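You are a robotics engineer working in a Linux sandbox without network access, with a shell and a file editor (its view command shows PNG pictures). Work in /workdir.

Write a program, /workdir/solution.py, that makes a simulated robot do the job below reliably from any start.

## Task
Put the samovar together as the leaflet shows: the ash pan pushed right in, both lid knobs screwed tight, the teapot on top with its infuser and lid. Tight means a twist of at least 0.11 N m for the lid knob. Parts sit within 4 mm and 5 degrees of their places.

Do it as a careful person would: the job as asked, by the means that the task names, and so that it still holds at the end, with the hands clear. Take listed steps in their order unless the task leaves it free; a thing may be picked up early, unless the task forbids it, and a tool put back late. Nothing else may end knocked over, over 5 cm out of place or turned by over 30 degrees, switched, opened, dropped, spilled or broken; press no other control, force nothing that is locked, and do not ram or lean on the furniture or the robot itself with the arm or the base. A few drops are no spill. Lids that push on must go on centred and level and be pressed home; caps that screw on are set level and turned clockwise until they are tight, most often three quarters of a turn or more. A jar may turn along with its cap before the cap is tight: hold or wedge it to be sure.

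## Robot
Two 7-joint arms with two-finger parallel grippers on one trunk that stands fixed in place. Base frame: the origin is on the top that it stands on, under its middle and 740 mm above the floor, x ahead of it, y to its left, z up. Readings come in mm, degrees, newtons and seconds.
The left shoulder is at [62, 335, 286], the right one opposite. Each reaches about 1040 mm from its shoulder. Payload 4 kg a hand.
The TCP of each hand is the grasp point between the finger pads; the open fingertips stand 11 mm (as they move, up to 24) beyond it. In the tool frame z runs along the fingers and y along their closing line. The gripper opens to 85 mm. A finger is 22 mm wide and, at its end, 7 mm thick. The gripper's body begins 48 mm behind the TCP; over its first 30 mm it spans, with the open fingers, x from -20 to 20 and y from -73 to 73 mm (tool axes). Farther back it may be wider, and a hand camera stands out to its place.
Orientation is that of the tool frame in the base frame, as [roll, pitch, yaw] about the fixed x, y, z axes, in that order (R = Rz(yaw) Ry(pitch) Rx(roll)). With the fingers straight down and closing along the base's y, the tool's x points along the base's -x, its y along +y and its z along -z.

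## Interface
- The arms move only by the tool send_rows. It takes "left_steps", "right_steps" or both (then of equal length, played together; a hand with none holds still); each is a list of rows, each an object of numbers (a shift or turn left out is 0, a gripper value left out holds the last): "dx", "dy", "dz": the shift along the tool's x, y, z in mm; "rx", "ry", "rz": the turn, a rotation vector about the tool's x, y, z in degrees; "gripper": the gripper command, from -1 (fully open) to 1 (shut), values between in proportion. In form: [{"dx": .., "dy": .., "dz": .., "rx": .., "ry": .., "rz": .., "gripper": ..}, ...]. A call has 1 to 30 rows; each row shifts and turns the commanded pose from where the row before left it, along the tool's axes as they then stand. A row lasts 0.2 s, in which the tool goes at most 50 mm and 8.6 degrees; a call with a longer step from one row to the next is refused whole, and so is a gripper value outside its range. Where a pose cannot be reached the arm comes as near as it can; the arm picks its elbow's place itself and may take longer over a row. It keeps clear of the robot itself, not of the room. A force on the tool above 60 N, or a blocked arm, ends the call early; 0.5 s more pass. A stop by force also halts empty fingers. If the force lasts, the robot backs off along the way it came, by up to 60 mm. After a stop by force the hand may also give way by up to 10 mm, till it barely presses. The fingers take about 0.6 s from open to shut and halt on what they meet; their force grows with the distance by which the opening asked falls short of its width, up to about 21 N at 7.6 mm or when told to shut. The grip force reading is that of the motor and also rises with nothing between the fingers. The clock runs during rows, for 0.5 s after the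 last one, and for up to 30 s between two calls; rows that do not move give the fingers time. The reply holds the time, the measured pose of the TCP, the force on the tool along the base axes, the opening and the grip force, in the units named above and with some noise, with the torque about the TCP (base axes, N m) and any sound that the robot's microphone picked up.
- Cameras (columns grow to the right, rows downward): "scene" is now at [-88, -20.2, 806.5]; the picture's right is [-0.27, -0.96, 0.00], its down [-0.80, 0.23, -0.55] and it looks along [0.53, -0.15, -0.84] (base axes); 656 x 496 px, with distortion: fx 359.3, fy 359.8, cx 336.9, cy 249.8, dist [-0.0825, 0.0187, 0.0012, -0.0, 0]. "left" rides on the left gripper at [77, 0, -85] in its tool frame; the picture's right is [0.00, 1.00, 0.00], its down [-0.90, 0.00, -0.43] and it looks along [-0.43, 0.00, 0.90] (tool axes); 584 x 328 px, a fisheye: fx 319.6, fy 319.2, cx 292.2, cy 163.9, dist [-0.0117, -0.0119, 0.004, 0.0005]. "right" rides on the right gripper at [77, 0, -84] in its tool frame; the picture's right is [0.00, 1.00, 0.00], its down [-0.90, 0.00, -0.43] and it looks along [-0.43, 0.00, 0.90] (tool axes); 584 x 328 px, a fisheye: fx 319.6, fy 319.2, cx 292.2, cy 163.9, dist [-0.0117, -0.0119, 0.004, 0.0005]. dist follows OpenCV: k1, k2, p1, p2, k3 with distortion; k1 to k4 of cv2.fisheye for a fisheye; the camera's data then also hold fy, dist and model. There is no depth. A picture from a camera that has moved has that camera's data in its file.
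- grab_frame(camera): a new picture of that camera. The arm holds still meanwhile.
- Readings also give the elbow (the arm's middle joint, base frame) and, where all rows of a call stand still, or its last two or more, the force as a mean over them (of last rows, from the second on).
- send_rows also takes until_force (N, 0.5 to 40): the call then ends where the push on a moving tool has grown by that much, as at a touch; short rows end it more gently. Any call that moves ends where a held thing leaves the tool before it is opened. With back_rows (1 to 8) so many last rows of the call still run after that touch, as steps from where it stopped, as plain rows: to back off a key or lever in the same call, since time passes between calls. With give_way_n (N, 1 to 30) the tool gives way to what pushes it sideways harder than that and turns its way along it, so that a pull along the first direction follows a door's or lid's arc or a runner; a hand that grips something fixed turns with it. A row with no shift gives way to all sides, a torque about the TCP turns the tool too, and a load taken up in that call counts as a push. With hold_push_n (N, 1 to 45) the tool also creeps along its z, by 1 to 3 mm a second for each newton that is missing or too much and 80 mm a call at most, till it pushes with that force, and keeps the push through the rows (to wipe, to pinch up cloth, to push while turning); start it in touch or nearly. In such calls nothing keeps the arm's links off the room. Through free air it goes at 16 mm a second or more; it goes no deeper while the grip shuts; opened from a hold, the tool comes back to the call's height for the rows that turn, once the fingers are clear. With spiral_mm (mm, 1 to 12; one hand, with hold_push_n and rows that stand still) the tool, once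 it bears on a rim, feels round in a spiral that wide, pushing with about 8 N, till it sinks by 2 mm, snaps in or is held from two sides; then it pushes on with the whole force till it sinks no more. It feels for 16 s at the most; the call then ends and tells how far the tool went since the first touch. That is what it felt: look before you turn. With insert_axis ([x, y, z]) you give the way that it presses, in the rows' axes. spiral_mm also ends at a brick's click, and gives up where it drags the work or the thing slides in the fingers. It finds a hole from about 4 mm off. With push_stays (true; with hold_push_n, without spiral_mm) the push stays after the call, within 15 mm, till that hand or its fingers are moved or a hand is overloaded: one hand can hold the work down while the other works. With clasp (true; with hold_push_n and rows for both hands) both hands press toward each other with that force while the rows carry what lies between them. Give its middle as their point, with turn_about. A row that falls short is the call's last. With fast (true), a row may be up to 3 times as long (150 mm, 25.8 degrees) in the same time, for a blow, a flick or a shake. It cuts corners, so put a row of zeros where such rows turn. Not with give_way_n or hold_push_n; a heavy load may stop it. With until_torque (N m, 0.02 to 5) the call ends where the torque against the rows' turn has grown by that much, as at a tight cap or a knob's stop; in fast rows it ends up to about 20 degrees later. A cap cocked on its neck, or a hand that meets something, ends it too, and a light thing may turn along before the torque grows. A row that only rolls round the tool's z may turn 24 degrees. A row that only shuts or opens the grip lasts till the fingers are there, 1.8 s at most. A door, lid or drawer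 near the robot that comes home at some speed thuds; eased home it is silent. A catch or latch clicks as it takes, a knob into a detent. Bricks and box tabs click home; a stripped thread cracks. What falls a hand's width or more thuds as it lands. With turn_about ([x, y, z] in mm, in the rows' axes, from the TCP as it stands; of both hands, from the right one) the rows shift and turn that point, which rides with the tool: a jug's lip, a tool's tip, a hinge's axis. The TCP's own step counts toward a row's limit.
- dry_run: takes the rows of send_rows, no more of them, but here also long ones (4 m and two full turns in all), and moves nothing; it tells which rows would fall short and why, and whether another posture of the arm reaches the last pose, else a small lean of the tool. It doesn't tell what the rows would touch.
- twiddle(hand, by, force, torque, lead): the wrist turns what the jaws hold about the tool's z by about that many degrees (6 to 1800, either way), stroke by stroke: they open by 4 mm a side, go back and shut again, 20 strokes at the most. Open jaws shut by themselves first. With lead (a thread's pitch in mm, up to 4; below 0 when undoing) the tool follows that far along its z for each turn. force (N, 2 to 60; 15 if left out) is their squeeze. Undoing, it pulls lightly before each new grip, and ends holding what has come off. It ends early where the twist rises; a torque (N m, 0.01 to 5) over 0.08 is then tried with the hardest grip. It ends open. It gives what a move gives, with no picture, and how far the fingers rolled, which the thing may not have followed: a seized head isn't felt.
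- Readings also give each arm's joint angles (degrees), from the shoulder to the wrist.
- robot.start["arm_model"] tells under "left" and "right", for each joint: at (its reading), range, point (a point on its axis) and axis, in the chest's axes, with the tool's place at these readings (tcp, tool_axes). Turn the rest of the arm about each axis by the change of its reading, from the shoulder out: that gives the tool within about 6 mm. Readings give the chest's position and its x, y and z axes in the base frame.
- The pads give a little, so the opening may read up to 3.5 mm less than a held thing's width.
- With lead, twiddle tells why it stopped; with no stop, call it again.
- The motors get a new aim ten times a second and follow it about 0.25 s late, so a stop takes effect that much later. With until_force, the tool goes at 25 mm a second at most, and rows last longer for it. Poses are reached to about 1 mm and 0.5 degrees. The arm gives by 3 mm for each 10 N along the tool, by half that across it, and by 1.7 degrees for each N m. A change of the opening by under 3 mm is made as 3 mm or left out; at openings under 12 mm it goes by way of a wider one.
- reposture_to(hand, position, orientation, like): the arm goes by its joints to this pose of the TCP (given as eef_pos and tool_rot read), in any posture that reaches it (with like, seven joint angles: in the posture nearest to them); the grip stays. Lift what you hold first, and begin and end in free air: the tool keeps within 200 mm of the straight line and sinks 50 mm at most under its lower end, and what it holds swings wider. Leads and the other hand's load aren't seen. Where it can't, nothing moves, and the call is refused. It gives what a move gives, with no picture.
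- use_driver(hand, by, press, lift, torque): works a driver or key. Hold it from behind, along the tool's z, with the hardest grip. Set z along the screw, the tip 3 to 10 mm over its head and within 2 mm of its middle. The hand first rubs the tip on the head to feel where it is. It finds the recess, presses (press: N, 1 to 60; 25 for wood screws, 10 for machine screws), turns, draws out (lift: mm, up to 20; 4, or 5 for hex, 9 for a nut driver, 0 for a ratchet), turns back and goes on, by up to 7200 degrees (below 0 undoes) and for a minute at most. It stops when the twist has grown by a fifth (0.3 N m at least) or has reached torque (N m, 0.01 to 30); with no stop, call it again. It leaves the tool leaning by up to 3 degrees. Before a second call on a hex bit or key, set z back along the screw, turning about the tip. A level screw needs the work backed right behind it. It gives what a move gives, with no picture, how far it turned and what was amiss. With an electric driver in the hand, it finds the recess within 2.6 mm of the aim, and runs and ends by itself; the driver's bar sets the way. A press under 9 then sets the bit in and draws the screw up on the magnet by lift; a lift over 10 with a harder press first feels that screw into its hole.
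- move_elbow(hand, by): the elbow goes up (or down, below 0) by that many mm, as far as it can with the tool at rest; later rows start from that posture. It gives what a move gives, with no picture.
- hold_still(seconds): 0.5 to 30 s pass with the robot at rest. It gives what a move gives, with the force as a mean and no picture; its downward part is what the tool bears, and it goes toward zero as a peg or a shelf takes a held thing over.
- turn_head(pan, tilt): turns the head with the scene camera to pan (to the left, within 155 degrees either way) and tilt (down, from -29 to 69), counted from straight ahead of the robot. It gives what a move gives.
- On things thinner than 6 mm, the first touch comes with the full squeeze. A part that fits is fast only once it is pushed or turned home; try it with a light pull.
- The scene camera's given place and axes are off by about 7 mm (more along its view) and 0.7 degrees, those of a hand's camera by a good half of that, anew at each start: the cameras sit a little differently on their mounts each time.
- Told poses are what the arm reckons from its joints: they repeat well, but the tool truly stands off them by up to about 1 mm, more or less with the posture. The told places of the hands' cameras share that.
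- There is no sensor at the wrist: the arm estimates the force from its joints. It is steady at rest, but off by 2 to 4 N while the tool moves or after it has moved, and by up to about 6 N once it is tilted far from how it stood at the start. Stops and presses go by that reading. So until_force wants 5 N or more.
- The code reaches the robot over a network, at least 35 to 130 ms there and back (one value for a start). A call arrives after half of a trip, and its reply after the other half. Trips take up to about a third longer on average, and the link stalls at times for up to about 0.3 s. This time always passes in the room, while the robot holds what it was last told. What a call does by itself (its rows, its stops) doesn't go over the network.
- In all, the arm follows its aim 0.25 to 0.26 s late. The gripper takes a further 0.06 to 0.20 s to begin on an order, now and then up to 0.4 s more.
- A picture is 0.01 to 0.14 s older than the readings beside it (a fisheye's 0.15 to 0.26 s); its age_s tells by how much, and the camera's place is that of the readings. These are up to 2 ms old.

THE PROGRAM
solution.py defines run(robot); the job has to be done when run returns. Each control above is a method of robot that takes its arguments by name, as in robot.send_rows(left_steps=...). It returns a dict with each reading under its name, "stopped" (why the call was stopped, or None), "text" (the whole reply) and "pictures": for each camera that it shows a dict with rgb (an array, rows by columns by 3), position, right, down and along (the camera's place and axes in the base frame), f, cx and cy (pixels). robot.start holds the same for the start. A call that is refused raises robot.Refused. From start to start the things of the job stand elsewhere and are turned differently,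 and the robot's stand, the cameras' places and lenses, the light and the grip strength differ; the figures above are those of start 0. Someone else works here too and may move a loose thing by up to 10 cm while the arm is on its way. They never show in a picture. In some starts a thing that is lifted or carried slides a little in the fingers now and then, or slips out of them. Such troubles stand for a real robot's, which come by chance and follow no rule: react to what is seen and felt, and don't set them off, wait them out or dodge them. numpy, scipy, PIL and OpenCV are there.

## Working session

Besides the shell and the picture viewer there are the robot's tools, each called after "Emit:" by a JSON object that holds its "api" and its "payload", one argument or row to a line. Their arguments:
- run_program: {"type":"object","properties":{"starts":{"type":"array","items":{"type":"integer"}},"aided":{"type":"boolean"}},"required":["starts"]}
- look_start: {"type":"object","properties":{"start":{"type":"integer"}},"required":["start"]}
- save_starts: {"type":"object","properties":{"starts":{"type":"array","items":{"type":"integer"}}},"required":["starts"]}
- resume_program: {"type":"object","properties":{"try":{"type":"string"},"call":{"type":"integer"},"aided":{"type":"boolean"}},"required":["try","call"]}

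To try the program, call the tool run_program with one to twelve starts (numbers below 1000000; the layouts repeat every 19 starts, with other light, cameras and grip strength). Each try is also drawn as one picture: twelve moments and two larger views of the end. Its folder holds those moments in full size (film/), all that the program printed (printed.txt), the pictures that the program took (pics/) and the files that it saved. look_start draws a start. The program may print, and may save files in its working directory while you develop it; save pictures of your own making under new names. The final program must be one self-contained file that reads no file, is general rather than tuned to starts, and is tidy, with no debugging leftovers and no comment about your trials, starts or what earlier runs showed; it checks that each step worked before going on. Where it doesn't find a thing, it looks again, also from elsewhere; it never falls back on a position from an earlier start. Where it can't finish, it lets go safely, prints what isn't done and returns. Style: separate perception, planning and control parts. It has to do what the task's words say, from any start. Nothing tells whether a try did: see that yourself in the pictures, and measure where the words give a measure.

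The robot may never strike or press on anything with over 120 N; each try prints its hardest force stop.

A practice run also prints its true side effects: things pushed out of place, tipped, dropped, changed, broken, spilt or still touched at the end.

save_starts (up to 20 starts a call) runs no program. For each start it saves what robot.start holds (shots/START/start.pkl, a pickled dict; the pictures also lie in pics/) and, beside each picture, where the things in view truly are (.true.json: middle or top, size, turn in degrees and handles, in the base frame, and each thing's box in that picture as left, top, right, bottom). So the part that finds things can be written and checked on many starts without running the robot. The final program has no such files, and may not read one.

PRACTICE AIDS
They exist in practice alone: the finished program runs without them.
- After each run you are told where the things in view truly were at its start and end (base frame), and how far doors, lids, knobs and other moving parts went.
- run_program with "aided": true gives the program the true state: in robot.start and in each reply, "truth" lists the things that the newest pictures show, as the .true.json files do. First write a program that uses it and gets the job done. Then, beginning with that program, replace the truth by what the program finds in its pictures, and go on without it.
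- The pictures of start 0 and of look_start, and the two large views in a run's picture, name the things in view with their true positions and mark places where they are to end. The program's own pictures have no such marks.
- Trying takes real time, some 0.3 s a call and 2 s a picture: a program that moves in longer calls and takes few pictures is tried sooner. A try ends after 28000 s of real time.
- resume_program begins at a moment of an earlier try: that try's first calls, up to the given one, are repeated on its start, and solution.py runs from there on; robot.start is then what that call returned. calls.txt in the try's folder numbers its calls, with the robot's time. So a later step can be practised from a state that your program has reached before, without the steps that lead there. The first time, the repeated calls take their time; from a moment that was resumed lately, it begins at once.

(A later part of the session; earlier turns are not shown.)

```bash
cd /workdir; cat src/i_job.py
```

```text
from h_control import *  # DEV

# ======================================================================================
# The job
# ======================================================================================

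TWIST, TIGHT = 0.15, 0.12  # the twist that a knob is given, and the least that it has to take, in N m
TOLERANCE = 3.2, 3.7  # how far a part may seem to sit from its place, in mm and degrees
RATTLE = 1.0  # by how much the loose tap handle may turn while the other parts go on
LID_PLAY = 2.4  # how far the lid slides along with a knob before it turns
SLACK = 2.5  # how much sooner or later than expected a part may bear on its seat
PATIENCE = 24  # steps that are spent on one part at most
ABOVE_ALL = 360.0  # a height at which the tool clears everything on the table
POKES = [(0.0, 0.0)] + [(r * np.cos(a), r * np.sin(a)) for r in (1.3, 2.6) for a in np.radians([0, 180, 60, 240, 120, 300])]
SLOT_TRIES = [(0, 0.5), (0, 4), (3, 2), (-3, 2), (0, 8), (0, -3), (3, 7), (-3, 7), (0, 12), (6, 2), (-6, 2)]  # aside and up


@dataclass
class Load:
    """A part in the fingers. Its poses are in the tool's frame."""
    name: str
    grip: Grip
    taken: np.ndarray  # as it lay when the fingers shut
    held: np.ndarray  # as it lies now


def require(stopped):
    if stopped:
        raise Trouble(stopped)


def twist_told(stopped):
    """The twist that was reached, from the reason why the wrist stopped turning."""
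    figure = re.search(r"about ([\d.]+) N m", stopped)
    return TWIST if "torque asked for" in stopped else float(figure[1]) if figure else 0.0


def succeeds(step, *arguments):
    """Runs a step and tells whether it went through. The arithmetic can fail on a picture that shows too little."""
    try:
        step(*arguments)
    except (Trouble, ArithmeticError, LookupError, ValueError) as trouble:
        if not isinstance(trouble, Trouble): import traceback, sys; traceback.print_exc(file=sys.stdout)  # DEV
        print(f"Trouble: {trouble}")
        return False
    return True


class Job:
    def __init__(self, robot):
        self.rig, self.watcher = Rig(robot), Watcher()
        self.planner = Planner(self.rig.arms)
        self.hand, self.load = "left", None  # the working hand and what it holds
        self.at_rim = None  # the hand whose fingers are at the boiler's rim
        self.way_out = []  # tool poses through which the working hand gets back to free air
        self.done = set()  # the parts that were found to sit as they should
        self.tight = set()  # the knobs that have taken the full twist

    @property
    def world(self):
        return self.watcher.world

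    @property
    def undone(self):
        return [seat.name for seat in SEATS if seat.name not in self.done]

    def is_laden(self, hand):
        return self.load is not None and hand == self.hand

    # Getting about

    def park(self, hand):
        rig, q = self.rig, self.planner.parks[hand]
        if gap(rig.tool(hand), rig.arms[hand].tool_pose(q))[0] > 30:
            if "boiler" in self.watcher.lost and rig.tool(hand)[2, 3] < ABOVE_ALL:
                rig.feel(hand, moved(rig.aims[hand], (ABOVE_ALL - rig.tool(hand)[2, 3]) * Z), force=12)
            self.travel(q, hand)

    def make_room_for(self, hand):
        """Parks the other arm; this one too if it is in the way."""
        if not succeeds(self.park, other(hand)):
            self.park(hand)
            self.park(other(hand))

    def park_both(self):
        self.make_room_for(self.hand)
        self.park(self.hand)

    def use(self, hand):
        self.make_room_for(hand)
        self.hand = hand

    def surroundings(self, hand):
        """The world without the part in the hand, and the balls of the hand with that part."""
        balls = hand_balls(self.rig.opening(hand))
        if not self.is_laden(hand):
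            return self.world, balls
        return self.world.changed(**{self.load.name: None}), np.vstack([balls, load_balls(kind_of(self.load.name), self.load.held)])

    def travel(self, q, hand=None):
        rig, hand = self.rig, hand or self.hand
        world, balls = self.surroundings(hand)
        path = self.planner.route(world, hand, rig.posture(hand), q, balls, rig.posture(other(hand)), self.is_laden(hand))
        try:
            if path is None:
                raise Trouble(f"the {hand} arm finds no free way")
            for end in path:
                start = rig.posture(hand)
                for waypoint in np.linspace(start, end, int(np.abs(end - start).max() / 70) + 2)[1:]:
                    require(rig.swing_to(hand, waypoint))
        except Trouble:
            rig.arms[hand].shun(q)
            raise

    def roll_to(self, angle):
        """Turns the last joint to that angle, or as far towards it as there is room."""
        rig, hand = self.rig, self.hand
        world, balls = self.surroundings(hand)
        q = np.linspace(rig.posture(hand), np.append(rig.posture(hand)[:6], angle), 40)
        room = self.planner.room(world, hand, q, balls, rig.posture(other(hand)))
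        free = q[np.minimum.accumulate(room) > min(room[0] - 2, 8)]
        if abs(free[-1, 6] - q[0, 6]) > 5:
            require(rig.roll_to(hand, free[-1, 6]))

    def back_out(self):
        while self.way_out:
            self.rig.line(self.hand, self.way_out.pop())

    # Looking

    def look(self, camera=None):
        if self.load:
            self.world.things[self.load.name] = self.rig.tool(self.hand) @ self.load.held
        camera = camera or self.hand
        return self.watcher.picture(camera, self.rig.frame(camera), self.rig.bodies())

    def look_at(self, point, distance=300.0):
        """Takes a picture of a point with the empty hand that gets there best; None if there is no such hand."""
        views = {hand: not self.is_laden(hand) and self.planner.view(self.world, hand, point, distance, q)
                 for hand, q in self.rig.postures().items()}
        if not any(views.values()):
            return None
        hand = cheapest(views)
        self.make_room_for(hand)
        self.travel(views[hand].q, hand)
        return self.look(hand)

    def watch_samovar(self, hand, focus):
        """Measures the samovar with a hand's camera, again if it seems to be on the move."""
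        for _ in range(3):
            before, picture = self.world.things["boiler"], self.look(hand)
            if self.is_laden(hand):
                self.check_load(picture)
            self.watcher.follow_samovar(picture, focus)
            if gap(before, self.world.things["boiler"])[0] < 4:
                break
            self.rig.call("hold_still", seconds=1.0)

    def find_samovar(self):
        """Finds the samovar after it has moved, first from afar and then from above."""
        self.park_both()
        found = self.watcher.sight_samovar(self.look("scene"))
        for _ in range(2):
            aim = self.world.top()
            if picture := self.look_at(aim, 200.0):
                found = self.watcher.sight_samovar(picture)
            if np.linalg.norm(self.world.top() - aim) < 30:
                break
        if not found:
            raise Trouble("the samovar is nowhere to be seen")
        self.watcher.lost.discard("boiler")

    def get_bearings(self):
        """Finds the table, the wall and the boiler before the arms go anywhere."""
        rig, watcher = self.rig, self.watcher
        pictures = [self.look(camera) for camera in ("scene", *HANDS)]
        watcher.read_room(pictures)
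        for angle in (70, -70, 0):
            if "boiler" in self.world.things and watcher.drawings > 4.5:
                break
            for hand in HANDS:
                rig.line(hand, moved(rig.aims[hand], 45 * Z))
                rig.roll_to(hand, angle)
            pictures += [self.look(camera) for camera in (*HANDS, "scene")]
            watcher.read_room(pictures)
        if "boiler" not in self.world.things:
            raise Trouble("the boiler is nowhere to be seen")
        return pictures

    def calibrate(self, hand):
        """Views the boiler from two heights and two sides, and returns the pictures."""
        rig, point = self.rig, apply(self.world.things["boiler"], (0, 0, 180))
        view = self.planner.view(self.world, hand, point, 170.0, rig.posture(hand), 100.0)
        if not view:
            return []
        self.use(hand)
        self.travel(view.q)
        side = 1 if view.q[6] > 0 else -1
        self.roll_to(side * max(70, abs(view.q[6])))
        pictures = [self.look()]
        self.watcher.sight_boiler(pictures[0])
        self.roll_to(rig.posture(hand)[6] - 170 * side)
        pictures.append(self.look())
        self.watcher.sight_boiler(pictures[1])
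        self.way_out = [rig.aims[hand]]
        require(rig.line(hand, rig.aims[hand] @ shift(z=100)))
        pictures.append(self.look())
        self.roll_to(rig.posture(hand)[6] + 170 * side)
        pictures.append(self.look())
        self.way_out = [rig.aims[hand] @ shift(z=-60)]
        self.back_out()
        self.watcher.calibrate_hand(pictures)
        return pictures

    def survey(self):
        self.watcher = watcher = Watcher()
        pictures = self.get_bearings()
        self.planner.choose_parks(self.world, self.rig.postures())
        self.park_both()
        before = self.look("scene")
        close = [picture for hand in HANDS for picture in self.calibrate(hand)]
        self.park_both()
        pictures.append(self.look("scene"))
        if watcher.boiler_has_moved(before, pictures[-1]):
            raise Trouble("the boiler has moved while the cameras were being set by it")
        watcher.world = self.world.changed(lid=None)
        heads = [picture for picture in pictures if picture.camera == "scene"]
        watcher.calibrate_head(heads)
        watcher.read_room(heads + close)
        watcher.review(heads[-1])
        for picture in close[0::4] + close[1::4]:
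            watcher.review(picture)
        watcher.calibrate_head(heads)
        watcher.review(heads[-1])
        if watcher.drawings < 8:
            picture = self.look_at(self.world.middle("leaflet"), 330.0)
            watcher.read_room(heads + close + [picture] * bool(picture))
        self.planner.choose_parks(self.world, self.rig.postures())

    def search(self, name, looks):
        """Looks at the likeliest places that have not been searched, till the thing is found."""
        for _ in range(looks):
            spot = self.watcher.spot_to_search(name) if name in self.watcher.missing() else None
            if spot is None:
                break
            picture = self.look_at(spot)
            if picture:
                self.watcher.review(picture)
            self.watcher.give_up_on(spot)

    # Handling

    def grip_pose(self, plan):
        """The tool's pose for the planned grip on the part as it now lies."""
        name, grip = plan.name, plan.grip
        if name in self.watcher.lost:
            raise Trouble(f"the {name} has gone")
        T = nearest_alike(kind_of(name), self.world.things[name], plan.pick.T @ inverse(grip.T)) @ grip.T
        distance, angle = gap(T, plan.pick.T)
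        if distance > 20 or angle > 15 or swept_room(self.world, T[None], hand_balls(grip.spread))[0] < 0:
            raise Trouble(f"the {name} lies otherwise than planned")
        return T

    def grasp(self, plan):
        rig, watcher, hand, name, grip = self.rig, self.watcher, plan.hand, plan.name, plan.grip
        self.planner.tried[name].append(plan.pick.T)
        self.use(hand)
        rig.open_to(hand, grip.spread)
        self.travel(plan.pick.q)
        pictures = [self.look()]
        watcher.review(pictures[0])
        T = self.grip_pose(plan)
        self.way_out = [T @ shift(z=-HOVER)]
        require(rig.line(hand, T @ shift(z=-50)) or rig.feel(hand, T @ shift(z=-28)))
        pictures.append(self.look())
        watcher.measure(pictures, name)
        if name in self.world.fitted and not self.world.is_fast(SEAT_OF[name]) and self.misfit(SEAT_OF[name]) < 0.7:
            self.done.add(name)
            raise Trouble(f"the {name} was misjudged; from closer by it sits right")
        T = self.grip_pose(plan)
        require(rig.line(hand, T @ shift(z=-20)))
        if rig.feel(hand, T, near=SLACK) and gap(rig.tool(hand), T)[0] > SLACK:
            raise Trouble(f"the fingers bear on something on their way to the {name}")
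        rig.open_to(hand, 0)
        if abs(rig.opening(hand) - grip.width) > grip.give:
            rig.open_to(hand, grip.spread)
            watcher.lose(name)
            raise Trouble(f"the fingers missed the {name}")
        off = inverse(rig.tool(hand)) @ T
        held = shift(off[0, 3], 0, off[2, 3]) @ turn(Y, rotvec(off[:3, :3])[1]) @ inverse(grip.T)
        self.load, self.way_out = Load(name, grip, held, held), []
        self.world.fitted.discard(name)

    def take(self, plan):
        rig, hand = self.rig, plan.hand
        height = clearing_height(self.world, plan.name)
        self.grasp(plan)
        self.way_out = [moved(rig.aims[hand], height * Z)]
        require(rig.line(hand, moved(rig.aims[hand], 15 * Z), 5) or rig.line(hand, self.way_out[0]))
        self.way_out = []

    def check_load(self, picture):
        """Finds out whether the part is still in the fingers, and how it lies there."""
        load, tool = self.load, self.rig.tool(self.hand)
        if self.rig.opening(self.hand) < 5:
            raise Trouble(f"the {load.name} slipped out")
        if not load.grip.blind:
            held = self.watcher.in_fingers(picture, load.name, tool, load.held)
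            load.held = held if max(gap(held, load.taken)) > 2 else load.taken
            self.world.things[load.name] = tool @ load.held

    def tool_for(self, goal):
        """The tool's pose, near its present one, that brings the part in the fingers to a goal."""
        load = self.load
        return nearest_alike(kind_of(load.name), goal, self.rig.tool(self.hand) @ load.held) @ inverse(load.held)

    def let_go(self):
        """Opens the fingers and backs off; returns two pictures of the part."""
        rig, hand, load = self.rig, self.hand, self.load
        self.world.things[load.name] = rig.tool(hand) @ load.held
        self.load, self.way_out = None, [rig.tool(hand) @ shift(z=-HOVER)]
        rig.open_to(hand, load.grip.spread)
        require(rig.line(hand, rig.aims[hand] @ shift(z=-28), 10))
        pictures = [self.look()]
        self.back_out()
        return pictures + [self.look()]

    def put_down(self, stance):
        """Sets the part in the fingers down on the table."""
        rig, hand, load = self.rig, self.hand, self.load
        goal = stance.T @ inverse(load.grip.T)
        self.travel(stance.q)
        self.check_load(self.look())
        T = self.tool_for(goal)
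        self.way_out = [moved(T, LIFT * Z)]
        require(rig.line(hand, moved(T, 10 * Z)))
        rig.feel(hand, moved(T, -6 * Z), 1.5, 6, 10)
        pictures = self.let_go()
< truncated lines 339-363 >
...       require(rig.line(hand, moved(rig.aims[hand], max(3, seat.depth + 3 - seat.thread - short) * Z), 10))
            if short < 0:
                break
        self.done.discard(seat.on)
        self.watcher.lose("boiler")
        raise Trouble(f"the {seat.name} does not find its seat")

    def screw_on(self, seat, least=0.0):
        """Screws the knob on till it has twice been found tight. That needs so many degrees at least."""
        rig, hand, rolled, tight = self.rig, self.hand, 0.0, 0
        while tight < 2:
            stopped = rig.twiddle(hand, by=1200, torque=TWIST, lead=1.0, force=20)
            rolled, tight = rolled + max(rig.reading["fingers rolled"], 30), tight + 1 if stopped else 0
            if rolled >= least:
                self.world.threaded.add(seat.name)
            if rolled > 3000 or (stopped and twist_told(stopped) < TIGHT):
                raise Trouble(f"the knob does not get tight: {stopped}")
        if rolled < least:
            rig.twiddle(hand, by=-rolled - 200, lead=-1.0, force=40)
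            rig.open_to(hand, 0)
            self.back_out()
            raise Trouble("the knob binds")
        self.tight.add(seat.name)
        if len(self.tight) == 2:  # the loose tap handle gets a last check before the teapot's spout bars the way to it
            self.done.discard("handle")
        self.straighten_lid(seat)

    def straighten_lid(self, seat):
        """Turns back the lid that has come along with a knob, by shutting the fingers where that knob belongs."""
        rig, hand, world = self.rig, self.hand, self.world
        self.measure_seated(seat, [self.look()])
        boiler, tool = world.things["boiler"], rig.tool(hand)
        around = unit(np.cross(Z, boiler[:3, :3] @ seat.place))
        beyond = -LID_PLAY * np.clip(heading(world.offset(SEAT_OF["lid"])[:3, 0]), -1, 1) * around
        roll = (heading(tool[:3, 1]) - heading(around)) % 180 - 180 * (rig.posture(hand)[6] * rig.arms[hand].clockwise > 0)
        here, there = (moved(tool, (T - tool)[:3, 3] * (1, 1, 0)) for T in (world.things[seat.name], boiler @ PLACES[seat.name]))
        require(rig.line(hand, here))
        rig.open_to(hand, self.load.grip.spread)
        require(rig.line(hand, here @ turn(Z, roll)) or rig.line(hand, moved(there, beyond) @ turn(Z, roll), 4))
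        rig.open_to(hand, 0)
        rig.line(hand, there @ turn(Z, roll))
        world.things.update({name: boiler @ PLACES[name] for name in world.fitted if kind_of(name) in ("lid", "knob")})

    def reach_for_rim(self, hand, stance):
        for back in (45, 0):
            self.watch_samovar(hand, stance.T[:3, 3])
            T = self.world.things["boiler"] @ stance.on_boiler
            if gap(T, stance.T)[0] > 20:
                raise Trouble("the samovar stands elsewhere")
            self.at_rim = hand
            require(self.rig.feel(hand, T @ shift(z=-back)))

    def hold_rim(self, hand, stance):
        rig = self.rig
        rig.open_to(hand, RIM[0].spread)
        self.travel(stance.q, hand)
        if succeeds(self.reach_for_rim, hand, stance):
            rig.open_to(hand, 0)
        if abs(rig.opening(hand) - RIM[0].width) > 4:
            self.watcher.lose("boiler")
            raise Trouble("the fingers did not get hold of the boiler's rim")
        self.watcher.follow_turn(self.look(hand), apply(rig.aims[hand], (0, 0, 15)))

    def release_rim(self):
        hand, self.at_rim = self.at_rim, None
        if hand:
            self.rig.open_to(hand, RIM[0].spread)
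            self.rig.line(hand, self.rig.aims[hand] @ shift(z=-HOVER))

    def shunt(self, hand, stance, course):
        """Slides the boiler over the table by its rim."""
        self.use(hand)
        self.hold_rim(hand, stance)
        start = self.world.things["boiler"]
        any(self.rig.line(hand, start @ inverse(course[0]) @ T @ stance.on_boiler, 4, until_force=20) for T in course[1:])
        self.world.things.update(self.world.samovar(upright(self.rig.tool(hand) @ inverse(stance.on_boiler), 0.0)))
        self.release_rim()
        self.watcher.lose("boiler")

    def enter_slot(self, seat, T):
        """Feels the pan's nose into the slot, trying round about when it bears on the front; returns the aim that fitted."""
        rig, hand, (across, way) = self.rig, self.hand, self.world.goal(seat)[:3, :2].T
        for aside, lift in SLOT_TRIES:
            aim = moved(T, aside * across)
            require(rig.line(hand, moved(aim, lift * Z - (seat.depth + 4) * way), 5))
            rig.line(hand, moved(aim, lift * Z - (seat.depth - 9) * way), 1.5, until_force=5)
            if seat.depth - (aim - rig.tool(hand))[:3, 3] @ way > 3.2:
                return aim
            require(rig.line(hand, moved(rig.aims[hand], -6 * way), 5))
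        self.watcher.lose("boiler")
        raise Trouble("the pan does not find its slot")

    def push_pan(self, seat, T):
        """Pushes the pan towards the tool pose T till it stops."""
        rig, hand, way = self.rig, self.hand, self.world.goal(seat)[:3, 1]
        rim = rig.tool(self.at_rim)
        stages = [(45, 2.5, 30), (25, 4, 15), (6, 4, 12), (-25, 1.5, 8)]
        stages = [stage for stage in stages if (T - rig.aims[hand])[:3, 3] @ way > stage[0] + 5]
        for i, (short, step, force) in enumerate(stages):
            home = moved(T, (rig.tool(self.at_rim) - rim)[:3, 3] @ way * way)
            if rig.line(hand, moved(home, -short * way), step, until_force=force if i else 26):
                break
        self.world.things["boiler"] = moved(self.world.things["boiler"], (rig.tool(self.at_rim) - rim)[:3, 3] @ way * way)
        rig.line(hand, rig.tool(hand))
        if (self.tool_for(self.world.goal(seat)) - rig.tool(hand))[:3, 3] @ way > TOLERANCE[0]:
            raise Trouble("the pan sticks")

    def fit_pan(self, stance, seat):
        """Pushes the pan into its slot while the other hand holds the boiler."""
        rig, hand = self.rig, self.hand
        self.hold_rim(other(hand), stance.brace)
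        self.way_out.append(moved(self.tool_for(self.world.goal(seat)), -(seat.depth + 10) * self.world.goal(seat)[:3, 1]))
        require(rig.line(hand, self.way_out[-1], 10))
        self.push_pan(seat, self.enter_slot(seat, self.aim_at(seat)))

    def lower_in(self, T, seat):
        """Lowers a part on to its seat; a knob is screwed tight there."""
        rig, hand = self.rig, self.hand
        if seat.thread:
            if angle_between(T[:3, 2], -Z) > 3:
                raise Trouble("the knob has tilted in the fingers")
            require(rig.line(hand, moved(T, (seat.depth + 15) * Z)))
            self.roll_to(-150 * rig.arms[hand].clockwise)
            T = self.tool_for(self.world.goal(seat))
        require(rig.feel(hand, moved(T, (seat.depth + 6) * Z)))
        self.insert(seat, self.aim_at(seat))
        if seat.thread:
            self.screw_on(seat, 500)

    def fit_in(self, stance, seat):
        self.planner.tried[seat.name].append(stance.T)
        self.travel(stance.q)
        self.way_out = [self.rig.aims[self.hand]]
        T = self.aim_at(seat)
        if gap(T, stance.T)[0] > 40:
            raise Trouble("the samovar stands elsewhere")
        if seat.name == "pan":
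            self.fit_pan(stance, seat)
        else:
            self.lower_in(T, seat)
        self.confirm(seat, self.let_go())

    def drive_home(self, seat):
        """Takes hold of the pan or a knob where it sits, and pushes or screws it on."""
        plan = self.planner.transfer(self.world, seat.name, self.world.goal(seat), seat, self.rig.postures(), {}, set())
        if not plan:
            raise Trouble(f"the {seat.name} is out of reach")
        self.grasp(plan)
        if seat.thread:
            self.straighten_lid(seat)
            if seat.name not in self.tight:
                self.screw_on(seat)
        else:
            self.hold_rim(other(plan.hand), plan.place.brace)
            self.push_pan(seat, moved(self.rig.aims[plan.hand], -self.world.offset(seat)[1, 3] * self.world.goal(seat)[:3, 1]))
        self.confirm(seat, self.let_go())

    def measure_seated(self, seat, pictures):
        """Measures the samovar, and then a part at its seat."""
        self.world.fitted.discard(seat.name)
        try:
            self.watcher.follow_samovar(pictures[-1], self.world.goal(seat)[:3, 3])
        finally:
            self.world.fitted.add(seat.name)
        self.watcher.measure(pictures, seat.name)

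    def misfit(self, seat):
        """How far a part seems to sit from its place, as a share of what is allowed."""
        limits = TOLERANCE[0], TOLERANCE[1] - RATTLE * (seat.name == "handle" and "insert" not in self.done)
        return np.divide(gap(self.world.offset(seat), np.eye(4)), limits).max()

    def sits_right(self, seat, pictures):
        """Tells whether a part is in its place. With a knob, the lid counts too; how that is turned shows from higher up."""
        self.measure_seated(seat, pictures)
        for picture in self.look_twice_at(self.world.top(), (190.0, 150.0, 240.0)) if seat.thread else ():
            self.watcher.follow_samovar(picture)
        return all(self.misfit(each) < 1 for each in ([seat, SEAT_OF["lid"]] if seat.thread else [seat]))

    def confirm(self, seat, pictures):
        self.release_rim()
        if not self.sits_right(seat, pictures):
            raise Trouble(f"the {seat.name} does not sit right")
        self.done.add(seat.name)

    def note_drop(self):
        """Notes that the part has left the fingers: into its seat, or else to somewhere on the table."""
        name, world, self.load = self.load.name, self.world, None
        seat, place = SEAT_OF[name], world.things[name][:2, 3]
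        miss = np.linalg.norm(world.goal(seat)[:2, 3] - place) if seat.on in world.samovar() else np.inf
        if 15 <= miss < 180:
            self.done -= {seat.on, "handle"}
        if miss < 15:
            self.watcher.suppose_seated(name, upright(world.things[name], seat.place[2]))
        else:
            world.things[name] = resting(kind_of(name), (0, 0), *place)
            self.watcher.lose(name)

    def recover(self):
        """Gets the hands back to free air and empties them."""
        rig, hand, load = self.rig, self.hand, self.load
        if load:
            self.world.things[load.name] = rig.tool(hand) @ load.held
            if self.world.is_fast(SEAT_OF[load.name]):
                self.world.fitted.add(load.name)
                self.let_go()
            elif rig.opening(hand) < 5:
                self.note_drop()
        self.back_out()
        self.release_rim()
        if "boiler" in self.watcher.lost:
            self.find_samovar()
        if self.load:
            self.use(hand)
            load.grip = replace(load.grip, T=inverse(load.held))
            stance = self.planner.set_down(self.world, load.name, hand, load.grip, rig.posture(hand))
            if not stance:
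                raise Trouble(f"there is no place to put the {load.name} down")
            self.put_down(stance)
            self.watcher.doubt(load.name)

    def locate(self, name):
        """Makes sure that it is known where the things on the table lie, this part above all."""
        watcher = self.watcher
        watcher.review(self.look("scene"))
        for each in watcher.missing():
            self.search(each, 12 if each == name else 2)
        if name in watcher.missing():
            watcher.sight_on_samovar(self.look_twice_at(self.world.top(), (130.0, 180.0)), name)
        if name in watcher.missing():
            watcher.suppose_seated(name, self.world.goal(SEAT_OF[name]))
            raise Trouble(f"the {name} is nowhere on the table")

    def look_twice_at(self, point, distances=(100.0, 160.0, 220.0)):
        """Takes two close pictures of a point from different sides."""
        picture = next(filter(None, (self.look_at(point, distance) for distance in distances)), None)
        if not picture:
            raise Trouble("no camera gets close enough")
        self.hand = picture.camera
        angle = self.rig.posture(self.hand)[6]
        self.roll_to(angle - np.copysign(110, angle))
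        return [picture, self.look()]

    def bring(self, seat):
        """Brings a part to its seat, or makes that easier."""
        postures, well_seen = self.rig.postures(), self.watcher.grain[seat.name] < 0.8
        if shunt := self.planner.shunt(self.world, [SEAT_OF[name] for name in self.undone], postures):
            self.shunt(*shunt)
        elif plan := self.planner.next_move(self.world, seat, postures, well_seen):
            self.take(plan)
            if plan.seated:
                self.fit_in(plan.place, seat)
            else:
                self.put_down(plan.place)
        else:
            for picture in self.look_twice_at(self.world.middle(seat.name)):
                self.watcher.review(picture)
            raise Trouble(f"there is no way to bring the {seat.name} to its seat")

    def advance(self, seat):
        """Does one step towards getting a part on its seat."""
        name = seat.name
        if name in self.world.fitted:
            right = self.sits_right(seat, self.look_twice_at(apply(self.world.things[name], GRIPS[kind_of(name)][0].T[:3, 3])))
            if self.world.is_fast(seat):
                self.drive_home(seat)
            elif right:
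                self.done.add(name)
        if name not in self.done:
            self.locate(name)
            self.bring(seat)

    def step(self, name):
        """Recovers from the last step and, unless that has undone an earlier part, goes on with this one."""
        done = set(self.done)
        self.recover()
        if self.done == done:
            self.advance(SEAT_OF[name])

    def work_on(self):
        """Fits the parts in the leaflet's order. It passes over one that is at its seat and can't be bettered."""
        tries = Counter()
        while names := [name for name in self.undone if tries[name] < PATIENCE or name not in self.world.fitted - self.watcher.supposed]:
            if tries[names[0]] == PATIENCE:
                break
            tries[names[0]] += 1
            succeeds(self.step, names[0])

    def assemble(self):
        if any(succeeds(self.survey) for _ in range(4)):
            self.work_on()

    def lay_off(self):
        """Lowers the part in the fingers on to whatever is under it, and lets go."""
        rig, hand = self.rig, self.hand
        rig.feel(hand, moved(rig.aims[hand], -rig.tool(hand)[2, 3] * Z), force=6)
        self.let_go()

    def retire(self):
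        """Empties the hands and gets them clear."""
        if not succeeds(self.recover) and self.load:
            succeeds(self.lay_off)
        if self.planner.parks:
            succeeds(self.park_both)


def run(robot):
    job = Job(robot)
    job.assemble()
    job.retire()
    print("Not done: " + ", ".join(job.undone) if job.undone else "The samovar is assembled.")
```

```bash
cd /workdir; sed -n 335,368p src/i_job.py; cat src/g_plan.py
```

```text
        self.way_out = [moved(T, LIFT * Z)]
        require(rig.line(hand, moved(T, 10 * Z)))
        rig.feel(hand, moved(T, -6 * Z), 1.5, 6, 10)
        pictures = self.let_go()
        T = pose([*self.world.things[load.name][:2, 3], goal[2, 3]], goal[:3, :3])
        self.world.things[load.name] = upright(T, 0.0) if angle_between(T[:3, 2], Z) < 30 else T
        self.watcher.fallen.add(kind_of(load.name))
        self.watcher.measure(pictures, load.name)

    def aim_at(self, seat):
        """Looks at the part in the fingers and at its seat; returns the tool's pose that seats it."""
        mouth = seat.place - np.multiply(seat.way, seat.depth * (seat.way[2] < 0))
        self.watch_samovar(self.hand, apply(self.world.things["boiler"], mouth))
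        return self.tool_for(self.world.goal(seat))

    def insert(self, seat, T):
        """Feels the part into its seat. Where it bears too soon, it has either slid in the fingers or met the seat's rim."""
        rig, hand = self.rig, self.hand
        stages = [(seat.depth + 3, 4)] + [(seat.depth - 6, 1.5), (4, 4.5)] * (seat.depth > 15) + [(seat.thread - 6, 1.5)]
        guided = np.clip(seat.depth - seat.thread - 4, SLACK, 11)  # from this height on it can only sink into place
        for dx, dy in POKES:
            any(rig.feel(hand, moved(T, (dx, dy, height)), step, 6, seat.thread + SLACK - height) for height, step in stages)
            if abs(rig.tool(hand)[2, 3] - T[2, 3] - seat.thread) > SLACK:
                self.check_load(self.look())
                T = self.tool_for(self.world.goal(seat))
            short = rig.tool(hand)[2, 3] - T[2, 3] - seat.thread
            if -SLACK < short < guided:
                return
            require(rig.line(hand, moved(rig.aims[hand], max(3, seat.depth + 3 - seat.thread - short) * Z), 10))
            if short < 0:
                break
        self.done.discard(seat.on)
        self.watcher.lose("boiler")
        raise Trouble(f"the {seat.name} does not find its seat")
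from d_body import *  # DEV

# ======================================================================================
# Planning
# ======================================================================================

HOVER = 75.0  # how far back from a grip the hand looks at the part
STANDOFF = 25.0  # how far ahead of its seat a part is held for the last look
LIFT = 70.0
EASY = 42.0, 52.0  # the risk up to which a transfer is good enough, and one of the pan
REGRIP = 15.0  # the risk of putting a part down and taking it anew
AWKWARD = 88.0  # the cost of a seat from which on the boiler had better stand elsewhere
RIM_PLAY = 12  # by how much less than the fingers at its rim the boiler turns
BULK = hand_balls(85.0)[hand_balls(85.0)[:, 3] > 20]  # the bulk of a hand
JOINT_WEIGHTS = np.array([1.0, 1.0, 0.8, 1.0, 0.7, 0.7, 0.5])


@dataclass
class Stance:
    """A tool pose at which something is done, with the postures on the way there and away again."""
    T: np.ndarray
    path: np.ndarray
    cost: float
    brace: "Stance" = None  # of the other hand, if that has to hold the boiler meanwhile
    on_boiler: np.ndarray = None  # the tool in the boiler's frame, if it holds the boiler

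    @property
    def q(self):
        return self.path[0]


@dataclass
class Transfer:
    name: str
    hand: str
    grip: Grip
    pick: Stance
    place: Stance
    seated: bool
    cost: float

    @property
    def risk(self):
        return self.cost - lean_cost(self.grip.lean)


def other(hand):
    return HANDS[1 - HANDS.index(hand)]


def by_cost(choices):
    return sorted(filter(None, choices), key=lambda each: each.cost)


def cheapest(stances):
    """The hand that has the better stance."""
    return min((hand for hand in HANDS if stances[hand]), key=lambda hand: stances[hand].cost)


def way_in(seat, boiler):
    """The offsets from its final pose through which a part comes; without a seat it is put down from above."""
    if seat is None:
        return np.array([LIFT * Z, 0 * Z])
    back = -boiler[:3, :3] @ seat.way
    if back[2] > 0.5:
        return np.array([back * (seat.depth + STANDOFF), 0 * Z])
    return np.array([back * (seat.depth + 10) + 60 * Z, back * (seat.depth + 10), 0 * Z])


def clearing_height(world, name):
    """How far a part has to be lifted to be clear of what it stands in."""
    heights = LIFT + np.arange(0, 70, 10)
    lifted = apply(world.things[name], SHAPES[kind_of(name)].skin) + heights[:, None, None] * Z
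    return heights[np.argmax(world.changed(**{name: None}).room(lifted, 0.0) > 8)]


def grips_for(kind, seat):
    """The grips that may serve, the best first. A knob is screwed on from straight above."""
    return by_cost(grip for grip in GRIPS[kind] if not (seat and kind == "knob" and grip.lean))


def steps_along(offsets, step=12.0):
    return np.vstack([np.linspace(a, b, int(np.linalg.norm(b - a) / step) + 2) for a, b in zip(offsets, offsets[1:])])


def load_balls(kind, held):
    """Balls that stand for a part whose pose in the tool's frame is held."""
    return np.c_[apply(held, SHAPES[kind].skin), np.zeros(len(SHAPES[kind].skin))]


def yaws_for(kind, rest):
    return [0] if REPEATS[kind] == ROUND and rest[1] % 180 == 0 else range(0, 360, 30)


def swept_room(world, tools, balls, offsets=np.zeros((1, 3)), back=(0.0,)):
    """For each tool pose, the least gap while it goes through the offsets and back along its own axis."""
    centres = np.einsum("nij,kj->nki", tools[:, :3, :3], balls[:, :3]) + tools[:, None, :3, 3]
    shifts = offsets[None] - np.array(back)[None, :, None] * tools[:, None, :3, 2]
    return world.room(centres[:, None] + shifts[:, :, None], balls[:, 3], 12.0).min(1)


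class Planner:
    """Chooses grips, postures and ways, always for one arm with the other one parked."""

    def __init__(self, arms):
        self.arms, self.parks = arms, {}
        self.feet = {f"foot {hand}": pose(arm.shoulder * (1, 1, 0)) for hand, arm in arms.items()}
        self.random = np.random.default_rng(0)
        self.tried = defaultdict(list)  # for each part, the tool poses at which it was to be taken or seated

    def room(self, world, hand, q, balls=np.empty((0, 4)), beside=None):
        """For each posture, the least gap from the links and the tool's balls to the room and the robot."""
        arm = self.arms[hand]
        centres, radii = arm.link_balls(q, np.vstack([balls, BULK]))
        d = world.room(centres[:, 4:-len(BULK)], radii[4:-len(BULK)])
        coarse = np.r_[np.ones(len(arm.LINKS), bool), np.arange(len(balls)) % 6 == 0, np.ones(len(BULK), bool)]
        centres, radii = centres[:, coarse], radii[coarse]
        beside = np.atleast_2d(self.parks[other(hand)] if beside is None else beside)
        fixed = np.vstack([self.arms[other(hand)].balls(each, 85.0) for each in beside])
        fixed = fixed[fixed[:, 3] > 10]
        apart = cdist(centres.reshape(-1, 3), fixed[:, :3]).reshape(len(centres), len(radii), -1)
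        d = np.minimum(d, (apart - radii[:, None] - fixed[:, 3]).min((1, 2)) - 10)
        own = np.linalg.norm(centres[:, 15:, None] - centres[:, None, :8], axis=-1)
        return np.minimum(d, (own - radii[15:, None] - radii[:8]).min((1, 2)))

    def strain(self, hand, q, near):
        """What a posture costs for being near the joints' ends, twisted, or far from the one before."""
        twist = 0.06 * (np.abs(q[:, 2]) + np.abs(q[:, 4])) + 0.4 * np.maximum(0, np.abs(q[:, 2]) - 45)
        shunned = 40 * (cdist(q, self.arms[hand].shunned, "chebyshev") < 20).sum(1)
        return np.maximum(0, 22 - self.arms[hand].slack(q)) + twist + shunned + 0.08 * np.linalg.norm((q - near) * JOINT_WEIGHTS, axis=1)

    def stance(self, world, hand, tools, tracks, costs, near, balls, beside=None):
        """The best of these tool poses. From the posture found, the arm can follow that pose's track."""
        arm, rough = self.arms[hand], []
        for T, track, cost in zip(tools, tracks, costs):
            q = arm.postures(track[0])
            if len(q) and arm.reaches(np.array(track)).all():
                rough.append((cost + self.strain(hand, q, near).min(), cost, T, track, q))
        best = None
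        for bound, cost, T, track, q in sorted(rough, key=first):
            if best and best.cost < bound + 3:
                break
            path, good = [], np.ones(len(q), bool)
            for waypoint in track:
                q, done = arm.refine(q, waypoint, 7)
                good &= done & (arm.slack(q) > 5)
                path.append(q)
            if good.any():
                path = np.array(path)[:, good]
                room = self.room(world, hand, path.reshape(-1, 7), balls, beside).reshape(len(track), -1).min(0)
                total = np.mean([self.strain(hand, q, near) for q in path], 0) + 0.5 * (40 - room) + 1e3 * (room < 6)
                i = total.argmin()
                if total[i] < 1e3 and (best is None or cost + total[i] < best.cost):
                    best = Stance(T, path[:, i], cost + total[i])
        return best

    def grip_stance(self, world, hand, name, poses, grip, near, way=None):
        """How to take a part at one of these poses or, given its way in, how to bring it there and let go."""
        tools = poses @ grip.T
        keep = (tools[:, 2, 2] < 0.05) & self.arms[hand].reaches(tools)
        without, there = world.changed(**{name: None}), world.changed(**{name: poses[0]}, **self.feet)
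        carried = steps_along(np.array([LIFT * Z, 0 * Z]) if way is None else way)
        room = np.full(len(tools), np.inf)
        for scene, opening, how in ((without, grip.width, {}), (there, grip.spread, {}),
                                    (there, grip.spread, dict(back=np.linspace(8, HOVER, 6))),
                                    (without, grip.width, dict(offsets=carried))):
            if not keep.any():
                return None
            room[keep] = np.minimum(room[keep], swept_room(scene, tools[keep], hand_balls(opening), **how))
            keep &= room > 1.0
        tools, backs = tools[keep], -HOVER * tools[keep, :3, 2]
        tracks = [[moved(T, offset) for offset in ([back, 0 * Z, LIFT * Z] if way is None else [*way, back])]
                  for T, back in zip(tools, backs)]
        costs = 3 * np.maximum(0, 4 - room[keep]) + 0.6 * np.maximum(0, np.degrees(np.arccos(-0.999 * tools[:, 2, 2])) - 45)
        costs += [20 * max(0, sum(max(gap(T, tried)) < 20 for tried in self.tried[name]) - 1) for T in tools]
        return self.stance(without, hand, tools, tracks, costs, near, np.empty((0, 4)))

    def rim_stance(self, world, hand, angles, course, near, beside=None):
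        """How to take the boiler by its rim, at one of these angles, and go with it through a course of poses."""
        grips, back = [(turn(Z, angle) @ grip.T, grip.cost) for angle in angles for grip in RIM], shift(z=-HOVER)
        tracks = [[course[0] @ T @ back, *(course @ T), course[-1] @ T @ back] for T, _ in grips]
        stance = self.stance(world.changed(boiler=None), hand, [track[1] for track in tracks], tracks,
                             [cost for _, cost in grips], near, hand_balls(RIM[0].spread), beside)
        if stance:
            stance.on_boiler = inverse(course[0]) @ stance.T
        return stance

    def placing(self, world, hand, name, goal, seat, grip, near):
        """How to bring a part to its goal. The pan goes in so stiffly that the other hand has to hold the boiler."""
        boiler, helper = world.things["boiler"], other(hand)
        stance = self.grip_stance(world, hand, name, alike(kind_of(name), goal), grip, near, way_in(seat, boiler))
        if stance and seat and name == "pan":
            stance.brace = self.rim_stance(world.changed(pan=None), helper, [0], [boiler], self.parks[helper], stance.path)
            if not stance.brace:
                return None
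            stance.cost += stance.brace.cost / 2
        return stance

    def transfer(self, world, name, goal, seat, postures, picks, barred, grips=None):
        """The best way to carry a part to a goal in one grip.

        For each hand and grip, picks keeps how the part is taken, and barred whether the goal is out of reach.
        """
        kind, best = kind_of(name), None
        for grip, hand in itertools.product(grips or grips_for(kind, seat), HANDS):
            if best and best.cost < grip.cost + 12:
                break
            if (hand, grip) in barred:
                continue
            if (hand, grip) not in picks:
                picks[hand, grip] = self.grip_stance(world, hand, name, alike(kind, world.things[name]), grip, postures[hand])
            pick = picks[hand, grip]
            if not pick or (best and best.cost < grip.cost + pick.cost + 6):
                continue
            place = self.placing(world, hand, name, goal, seat, grip, pick.path[-1])
            if not place:
                barred.add((hand, grip))
                continue
            parked = np.abs(postures[other(hand)] - self.parks[other(hand)]).max() < 10
            cost = grip.cost + pick.cost + place.cost + (0 if parked else 6)
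            if best is None or cost < best.cost:
                best = Transfer(name, hand, grip, pick, place, seat is not None, cost)
        return best

    def free_spots(self, world, name, keep_off=()):
        """Clear places on the table to put a part down at, the handiest first."""
        grid = np.mgrid[100:800:25, -600:600:25, 0:1].reshape(3, -1).T.astype(float)
        radius = SHAPES[kind_of(name)].radius
        room = world.changed(**{name: None}).room(grid[:, None, None] + [[[0, 0, 200.0]]], 0.0, 200.0)[:, 0]
        for each, T in world.things.items():
            if each != name:
                room = np.minimum(room, cdist(grid[:, :2], apply(T, SHAPES[kind_of(each)].skin)[:, :2]).min(1))
        if len(keep_off):
            room = np.minimum(room, cdist(grid[:, :2], keep_off[:, :2]).min(1))
        room = np.minimum(room, world.inside_table(grid)) - radius
        reach = cdist(grid[:, :2], [arm.shoulder[:2] for arm in self.arms.values()])
        cost = (np.maximum(0, 110 - room) + 0.3 * np.maximum(0, 220 - world.inside_table(grid))
                + 0.3 * np.abs(reach - 480).min(1) + 0.3 * np.maximum(0, reach - 620).max(1)
                + 0.08 * np.linalg.norm(grid - world.middle(name), axis=1) + 1e3 * ((room < 25) | (reach.min(1) < 220)))
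        spots = []
        while cost.min() < 1e3 and len(spots) < 5:
            spots.append(grid[cost.argmin()])
            cost[np.linalg.norm(grid - spots[-1], axis=1) < 120] = np.inf
        return spots

    def seat_is_free(self, world, seat, limit=np.inf):
        """Whether a part can come to its seat in some grip, at no more than that cost."""
        kind, goal, way = kind_of(seat.name), world.goal(seat), way_in(seat, world.things["boiler"])
        loose = world.changed(**dict.fromkeys([seat.name, "boiler", *world.fitted]))
        if swept_room(loose, goal[None], load_balls(kind, np.eye(4)), steps_along(way))[0] < 5:
            return False
        for grip, hand in itertools.product(grips_for(kind, seat), HANDS):
            place = grip.cost + 12 < limit and self.placing(world, hand, seat.name, goal, seat, grip, self.parks[hand])
            if place and grip.cost + place.cost < limit:
                return True
        return False

    def seats_are_free(self, world, seats, limit):
        """Whether these parts can come to their seats in turn. Only the first has to get past the loose ones."""
        for seat in seats:
            if not self.seat_is_free(world, seat, limit):
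                return False
            things = world.changed(**{each.name: None for each in seats if each.name not in world.fitted}).things
            world = World({**things, seat.name: world.goal(seat)}, world.table, world.fitted | {seat.name})
        return True

    def shunt(self, world, seats, postures):
        """How to slide the open boiler to where these seats are free, if they aren't: the hand, its stance and the course."""
        if "lid" in world.fitted or self.seats_are_free(world, seats, AWKWARD):
            return None
        boiler, others = world.things["boiler"], world.changed(**dict.fromkeys(world.samovar()))
        skin = np.vstack([apply(T, SHAPES[name].skin) for name, T in world.samovar(np.eye(4)).items()])
        shifts = [0 * X] + [r * rotation(Z, a) @ X for r in (40, 80) for a in range(0, 360, 45)]
        moves = itertools.product(shifts, (0, 25, -25, 50, -50, 75, -75, 100, -100, 130, -130))
        for v, angle in sorted(moves, key=lambda move: np.linalg.norm(move[0]) + 1.2 * abs(move[1]))[1:]:
            goal, angle = moved(boiler @ turn(Z, angle), v), angle + np.sign(angle) * RIM_PLAY
            course = np.array([moved(boiler @ turn(Z, s * angle), s * v) for s in np.linspace(0, 1, 9)])
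            points = np.array([apply(T, skin) for T in course])
            room = others.room(points, 0.0, table=False)
            if (room < min(room[0] - 1, 18)).any() or world.inside_table(course[-1, :3, 3]) < 130:
                continue
            if self.seats_are_free(world.changed(**world.samovar(goal)), seats, AWKWARD - 16):
                course = course[:min(9, 1 + 500 // max(abs(angle), 1))]
                stances = {hand: self.rim_stance(world, hand, range(0, 360, 45), course[[0, len(course) // 2, -1]], postures[hand])
                           for hand in HANDS}
                if any(stances.values()):
                    hand = cheapest(stances)
                    return hand, stances[hand], course
        return self.shunt(world, seats[:1], postures) if len(seats) > 1 else None

    def put_downs(self, world, name, rest, postures, picks, keep_off=(), grips=None):
        """Yields ways to put a part down on a free place so that it rests as asked."""
        kind = kind_of(name)
        for spot in self.free_spots(world, name, keep_off):
            goals = [resting(kind, rest, *spot[:2], yaw) for yaw in yaws_for(kind, rest)]
            yield from by_cost(self.transfer(world, name, goal, None, postures, picks, set(), grips) for goal in goals)

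    def can_carry(self, world, name, hand, grip, start, goal):
        balls = np.vstack([hand_balls(grip.width), load_balls(kind_of(name), inverse(grip.T))])
        return self.route(world.changed(**{name: None}), hand, start, goal, balls, laden=True) is not None

    def has_routes(self, world, plan, start):
        """Whether the arm can get to a transfer's part, and on with it."""
        return (self.route(world, plan.hand, start, plan.pick.q, hand_balls(plan.grip.spread)) is not None and
                self.can_carry(world, plan.name, plan.hand, plan.grip, plan.pick.path[-1], plan.place.q))

    def series(self, world, seat, postures, rests, barred):
        """The first of the safest series of transfers that ends on the seat, and the risk of that series.

        On its way the part may be put down to rest in the given ways, from the last of them to the first.
        """
        name, picks = seat.name, {}
        best, risk = self.transfer(world, name, world.goal(seat), seat, postures, picks, barred), np.inf
        if best and self.has_routes(world, best, postures[best.hand]):
            risk = best.risk
        for i, rest in enumerate(rests):
            plans = itertools.islice(self.put_downs(world, name, rest, postures, picks), 24)
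            while risk > EASY[kind_of(name) == "pan"] + REGRIP * (i + 1) and (plan := next(plans, None)):
                if plan.risk + REGRIP < risk:
                    there = world.changed(**{name: plan.place.T @ inverse(plan.grip.T)})
                    total = max(plan.risk, self.series(there, seat, self.parks, rests[:min(i, 1)], barred)[1]) + REGRIP
                    if total < risk and self.has_routes(world, plan, postures[plan.hand]):
                        best, risk = plan, total
        return best if risk < np.inf else None, risk

    def next_transfer(self, world, seat, postures):
        """Straight to the seat if that can be done well, else to a place on the table that brings the part closer."""
        kind, tilt = kind_of(seat.name), angle_between(world.things[seat.name][:3, 2], Z)
        if (kind == "teapot" and tilt > 45) or not self.seat_is_free(world, seat):
            return None
        rests = [rest for rest in PUTS[kind] if angle_between(resting(kind, rest)[:3, 2], Z) < tilt + 20]
        return self.series(world, seat, postures, rests, set())[0]

    def next_move(self, world, seat, postures, anyhow):
        """The transfer that gets a part on or clears the way for it: in a proper grip or else, if allowed, held anyhow."""
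        for method in (self.next_transfer, self.pluck) if anyhow else (self.next_transfer,):
            if plan := method(world, seat, postures) or self.make_way(world, seat, postures, method):
                return plan
        return None

    def make_way(self, world, seat, postures, method):
        """How to put a loose part aside that keeps this method from finding a transfer; None if there is no such part."""
        name, goal = seat.name, world.goal(seat)
        track = np.vstack([goal[:3, 3] + steps_along(way_in(seat, world.things["boiler"]) * 2), world.middle(name)])
        apart = {each: cdist([world.middle(each)], track).min() for each in world.things
                 if kind_of(each) in GRIPS and each not in (name, *world.fitted)}
        near = sorted((each for each in apart if apart[each] < 170), key=apart.get)
        for group in [[each] for each in near] + [near] * (len(near) > 1):
            if method(world.changed(**dict.fromkeys(group)), seat, postures):
                for each, rest in ((each, rest) for each in group for rest in PUTS[kind_of(each)]):
                    for plan in self.put_downs(world, each, rest, postures, {}, track):
                        return plan
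        return None

    def pluck(self, world, seat, postures):
        """How to bring a part that no proper grip gets at to a free place, held anyhow."""
        name, kind, T, picks = seat.name, kind_of(seat.name), world.things[seat.name], {}
        if kind == "teapot" and -0.85 < T[2, 2] < 0.75 and (plan := self.right_teapot(world, postures)):
            return plan
        grips = by_cost(TEAPOT_FOOT if kind == "teapot" else rough_grips(kind, T))
        if name not in world.fitted or self.seat_is_free(world, seat):
            for rest in PUTS[kind]:
                for plan in itertools.islice(self.put_downs(world, name, rest, postures, picks, T[None, :3, 3], grips), 5):
                    if self.has_routes(world, plan, postures[plan.hand]):
                        return plan
        return None

    def right_teapot(self, world, postures):
        """How to turn the teapot up from its side till it rights itself. The jaws stay level, as it may swing in them."""
        T, others, picks = world.things["teapot"], world.changed(teapot=None), {}
        grips = by_cost(grip for grip in TEAPOT_NECK if abs((T @ grip.T)[2, 1]) < 0.55)
        turns = [rotation(np.cross(Z, T[:3, 2]), tilt) @ upright(T, 0.0)[:3, :3] for tilt in (10, 28)]
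        for spot in world.middle("teapot"), *self.free_spots(world, "teapot"):
            goals = [touching("teapot", R, *spot[:2]) for R in turns]
            goals = [goal for goal in goals if others.room(apply(goal, SHAPES["teapot"].skin), 0.0, table=False) > 15]
            for plan in by_cost(self.transfer(world, "teapot", goal, None, postures, picks, set(), grips) for goal in goals):
                if self.has_routes(world, plan, postures[plan.hand]):
                    return plan
        return None

    def set_down(self, world, name, hand, grip, start):
        """How to put the part in the hand down on a free place, upright if that can be done."""
        kind, spots, best = kind_of(name), self.free_spots(world, name), None
        for rest, spot in itertools.product(PUTS[kind], spots):
            if best and (best.cost < 35 or spot is spots[0]):
                break
            goals = [alike(kind, resting(kind, rest, *spot[:2], yaw)) for yaw in yaws_for(kind, rest)]
            found = [self.grip_stance(world, hand, name, poses, grip, start, way_in(None, None)) for poses in goals]
            stance = min(filter(None, [best, *found]), key=lambda each: each.cost, default=None)
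            if stance is not best and self.can_carry(world, name, hand, grip, start, stance.q):
                best = stance
        return best

    def view(self, world, hand, point, distance, near, closer=0.0):
        """A stance from which the hand's camera sees a point, and from which the hand can come that much closer."""
        aims = [(0, 0)] + list(itertools.product(range(0, 360, 45), (20, 40)))
        tools, costs = [], []
        for yaw, lean in aims:
            T = pose(point, rotation(Z, yaw)) @ turn(Y, 180 + lean) @ shift(z=-distance)
            if world.room(np.linspace(T[:3, 3], point - 55 * T[:3, 2], 16)[None], 0.0)[0] > 5:
                tools += [T @ turn(Z, roll) for roll in range(0, 360, 45)]
                costs += [lean] * 8
        tracks = [[T, T @ shift(z=closer)] for T in tools]
        return self.stance(world, hand, tools, tracks, costs, near, hand_balls(85.0))

    def route(self, world, hand, start, goal, balls, beside=None, laden=False):
        """Postures to go through from start to goal, or None. A load is kept away from the table's edge."""
        arm, ends, halfway = self.arms[hand], np.array([start, goal]), (start + goal) / 2
        at_ends, places = self.room(world, hand, ends, balls, beside), arm.tool_places(ends)
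        inland = min(world.inside_table(places).min(), 200) if laden else -np.inf

        def clear(q):
            allowed = np.minimum((at_ends - 2 + 0.7 * cdist(q, ends, "chebyshev")).min(1), margin)
            return (self.room(world, hand, q, balls, beside) >= allowed) & (world.inside_table(arm.tool_places(q)) > inland - stray)

        bases = [(start, places[0]), (goal, places[1]), (halfway, places.mean(0) - 60 * Z)]
        raised = [arm.refine(q, pose(place + height * Z, arm.tool_pose(q)[:3, :3]), 12) for q, place in bases for height in (60, 130, 220)]
        anchors = np.vstack([ends, *(q[done] for q, done in raised), self.parks.get(hand, start)])
        for margin, stray, count, spread in ((28, 15, 60, 15), (22, 30, 200, 30), (16, 30, 400, 12), (12, np.inf, 600, 40)):
            a, b = anchors[self.random.integers(len(anchors), size=(2, count))]
            more = np.vstack([anchors[2:], a + (b - a) * self.random.random((count, 1)) + self.random.normal(0, spread, (count, 7))])
            more = more[(arm.slack(more) > 8) & (arm.forward(more)[2][:, 2, 2] < 0)]
            nodes = np.vstack([ends, more[clear(more)] if len(more) else more])
            climbs = 0.2 * laden * np.maximum(0, arm.tool_places(nodes)[:, 2] - places[:, 2].max())
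            lengths, checked = cdist(nodes * JOINT_WEIGHTS, nodes * JOINT_WEIGHTS) + 12 + climbs + climbs[:, None], set()
            for _ in range(150):
                before = dijkstra(lengths, indices=1, return_predecessors=True)[1]
                path = [0]
                while path[-1] >= 0 and path[-1] != 1:
                    path.append(before[path[-1]])
                if path[-1] < 0:
                    break
                for i, j in set(zip(path, path[1:])) - checked:
                    if not clear(np.linspace(nodes[i], nodes[j], int(lengths[i, j] / 2))).all():
                        lengths[i, j] = lengths[j, i] = 0
                        break
                    checked.add((i, j))
                else:
                    return nodes[path[1:]]
        return None

    def choose_parks(self, world, postures):
        """For each arm, a posture with the hand high, close to the shoulder and away from the samovar."""
        self.parks = dict(postures)
        for hand, arm in self.arms.items():
            q = np.array([(q1, 14, 0, 66, 0, 100, np.clip(postures[hand][6], -90, 90)) for q1 in range(-120, 121, 10)], float)
            tool = arm.tool_places(q)
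            away = np.minimum(np.linalg.norm((tool - world.middle("boiler"))[:, :2], axis=1), 480)
            room = world.room(arm.link_balls(q)[0][:, 4:], 120.0)
            self.parks[hand] = q[np.argmax(away + np.minimum(np.abs(tool[:, 1]), 450) + 0.2 * tool[:, 0] + 10 * room)]
```

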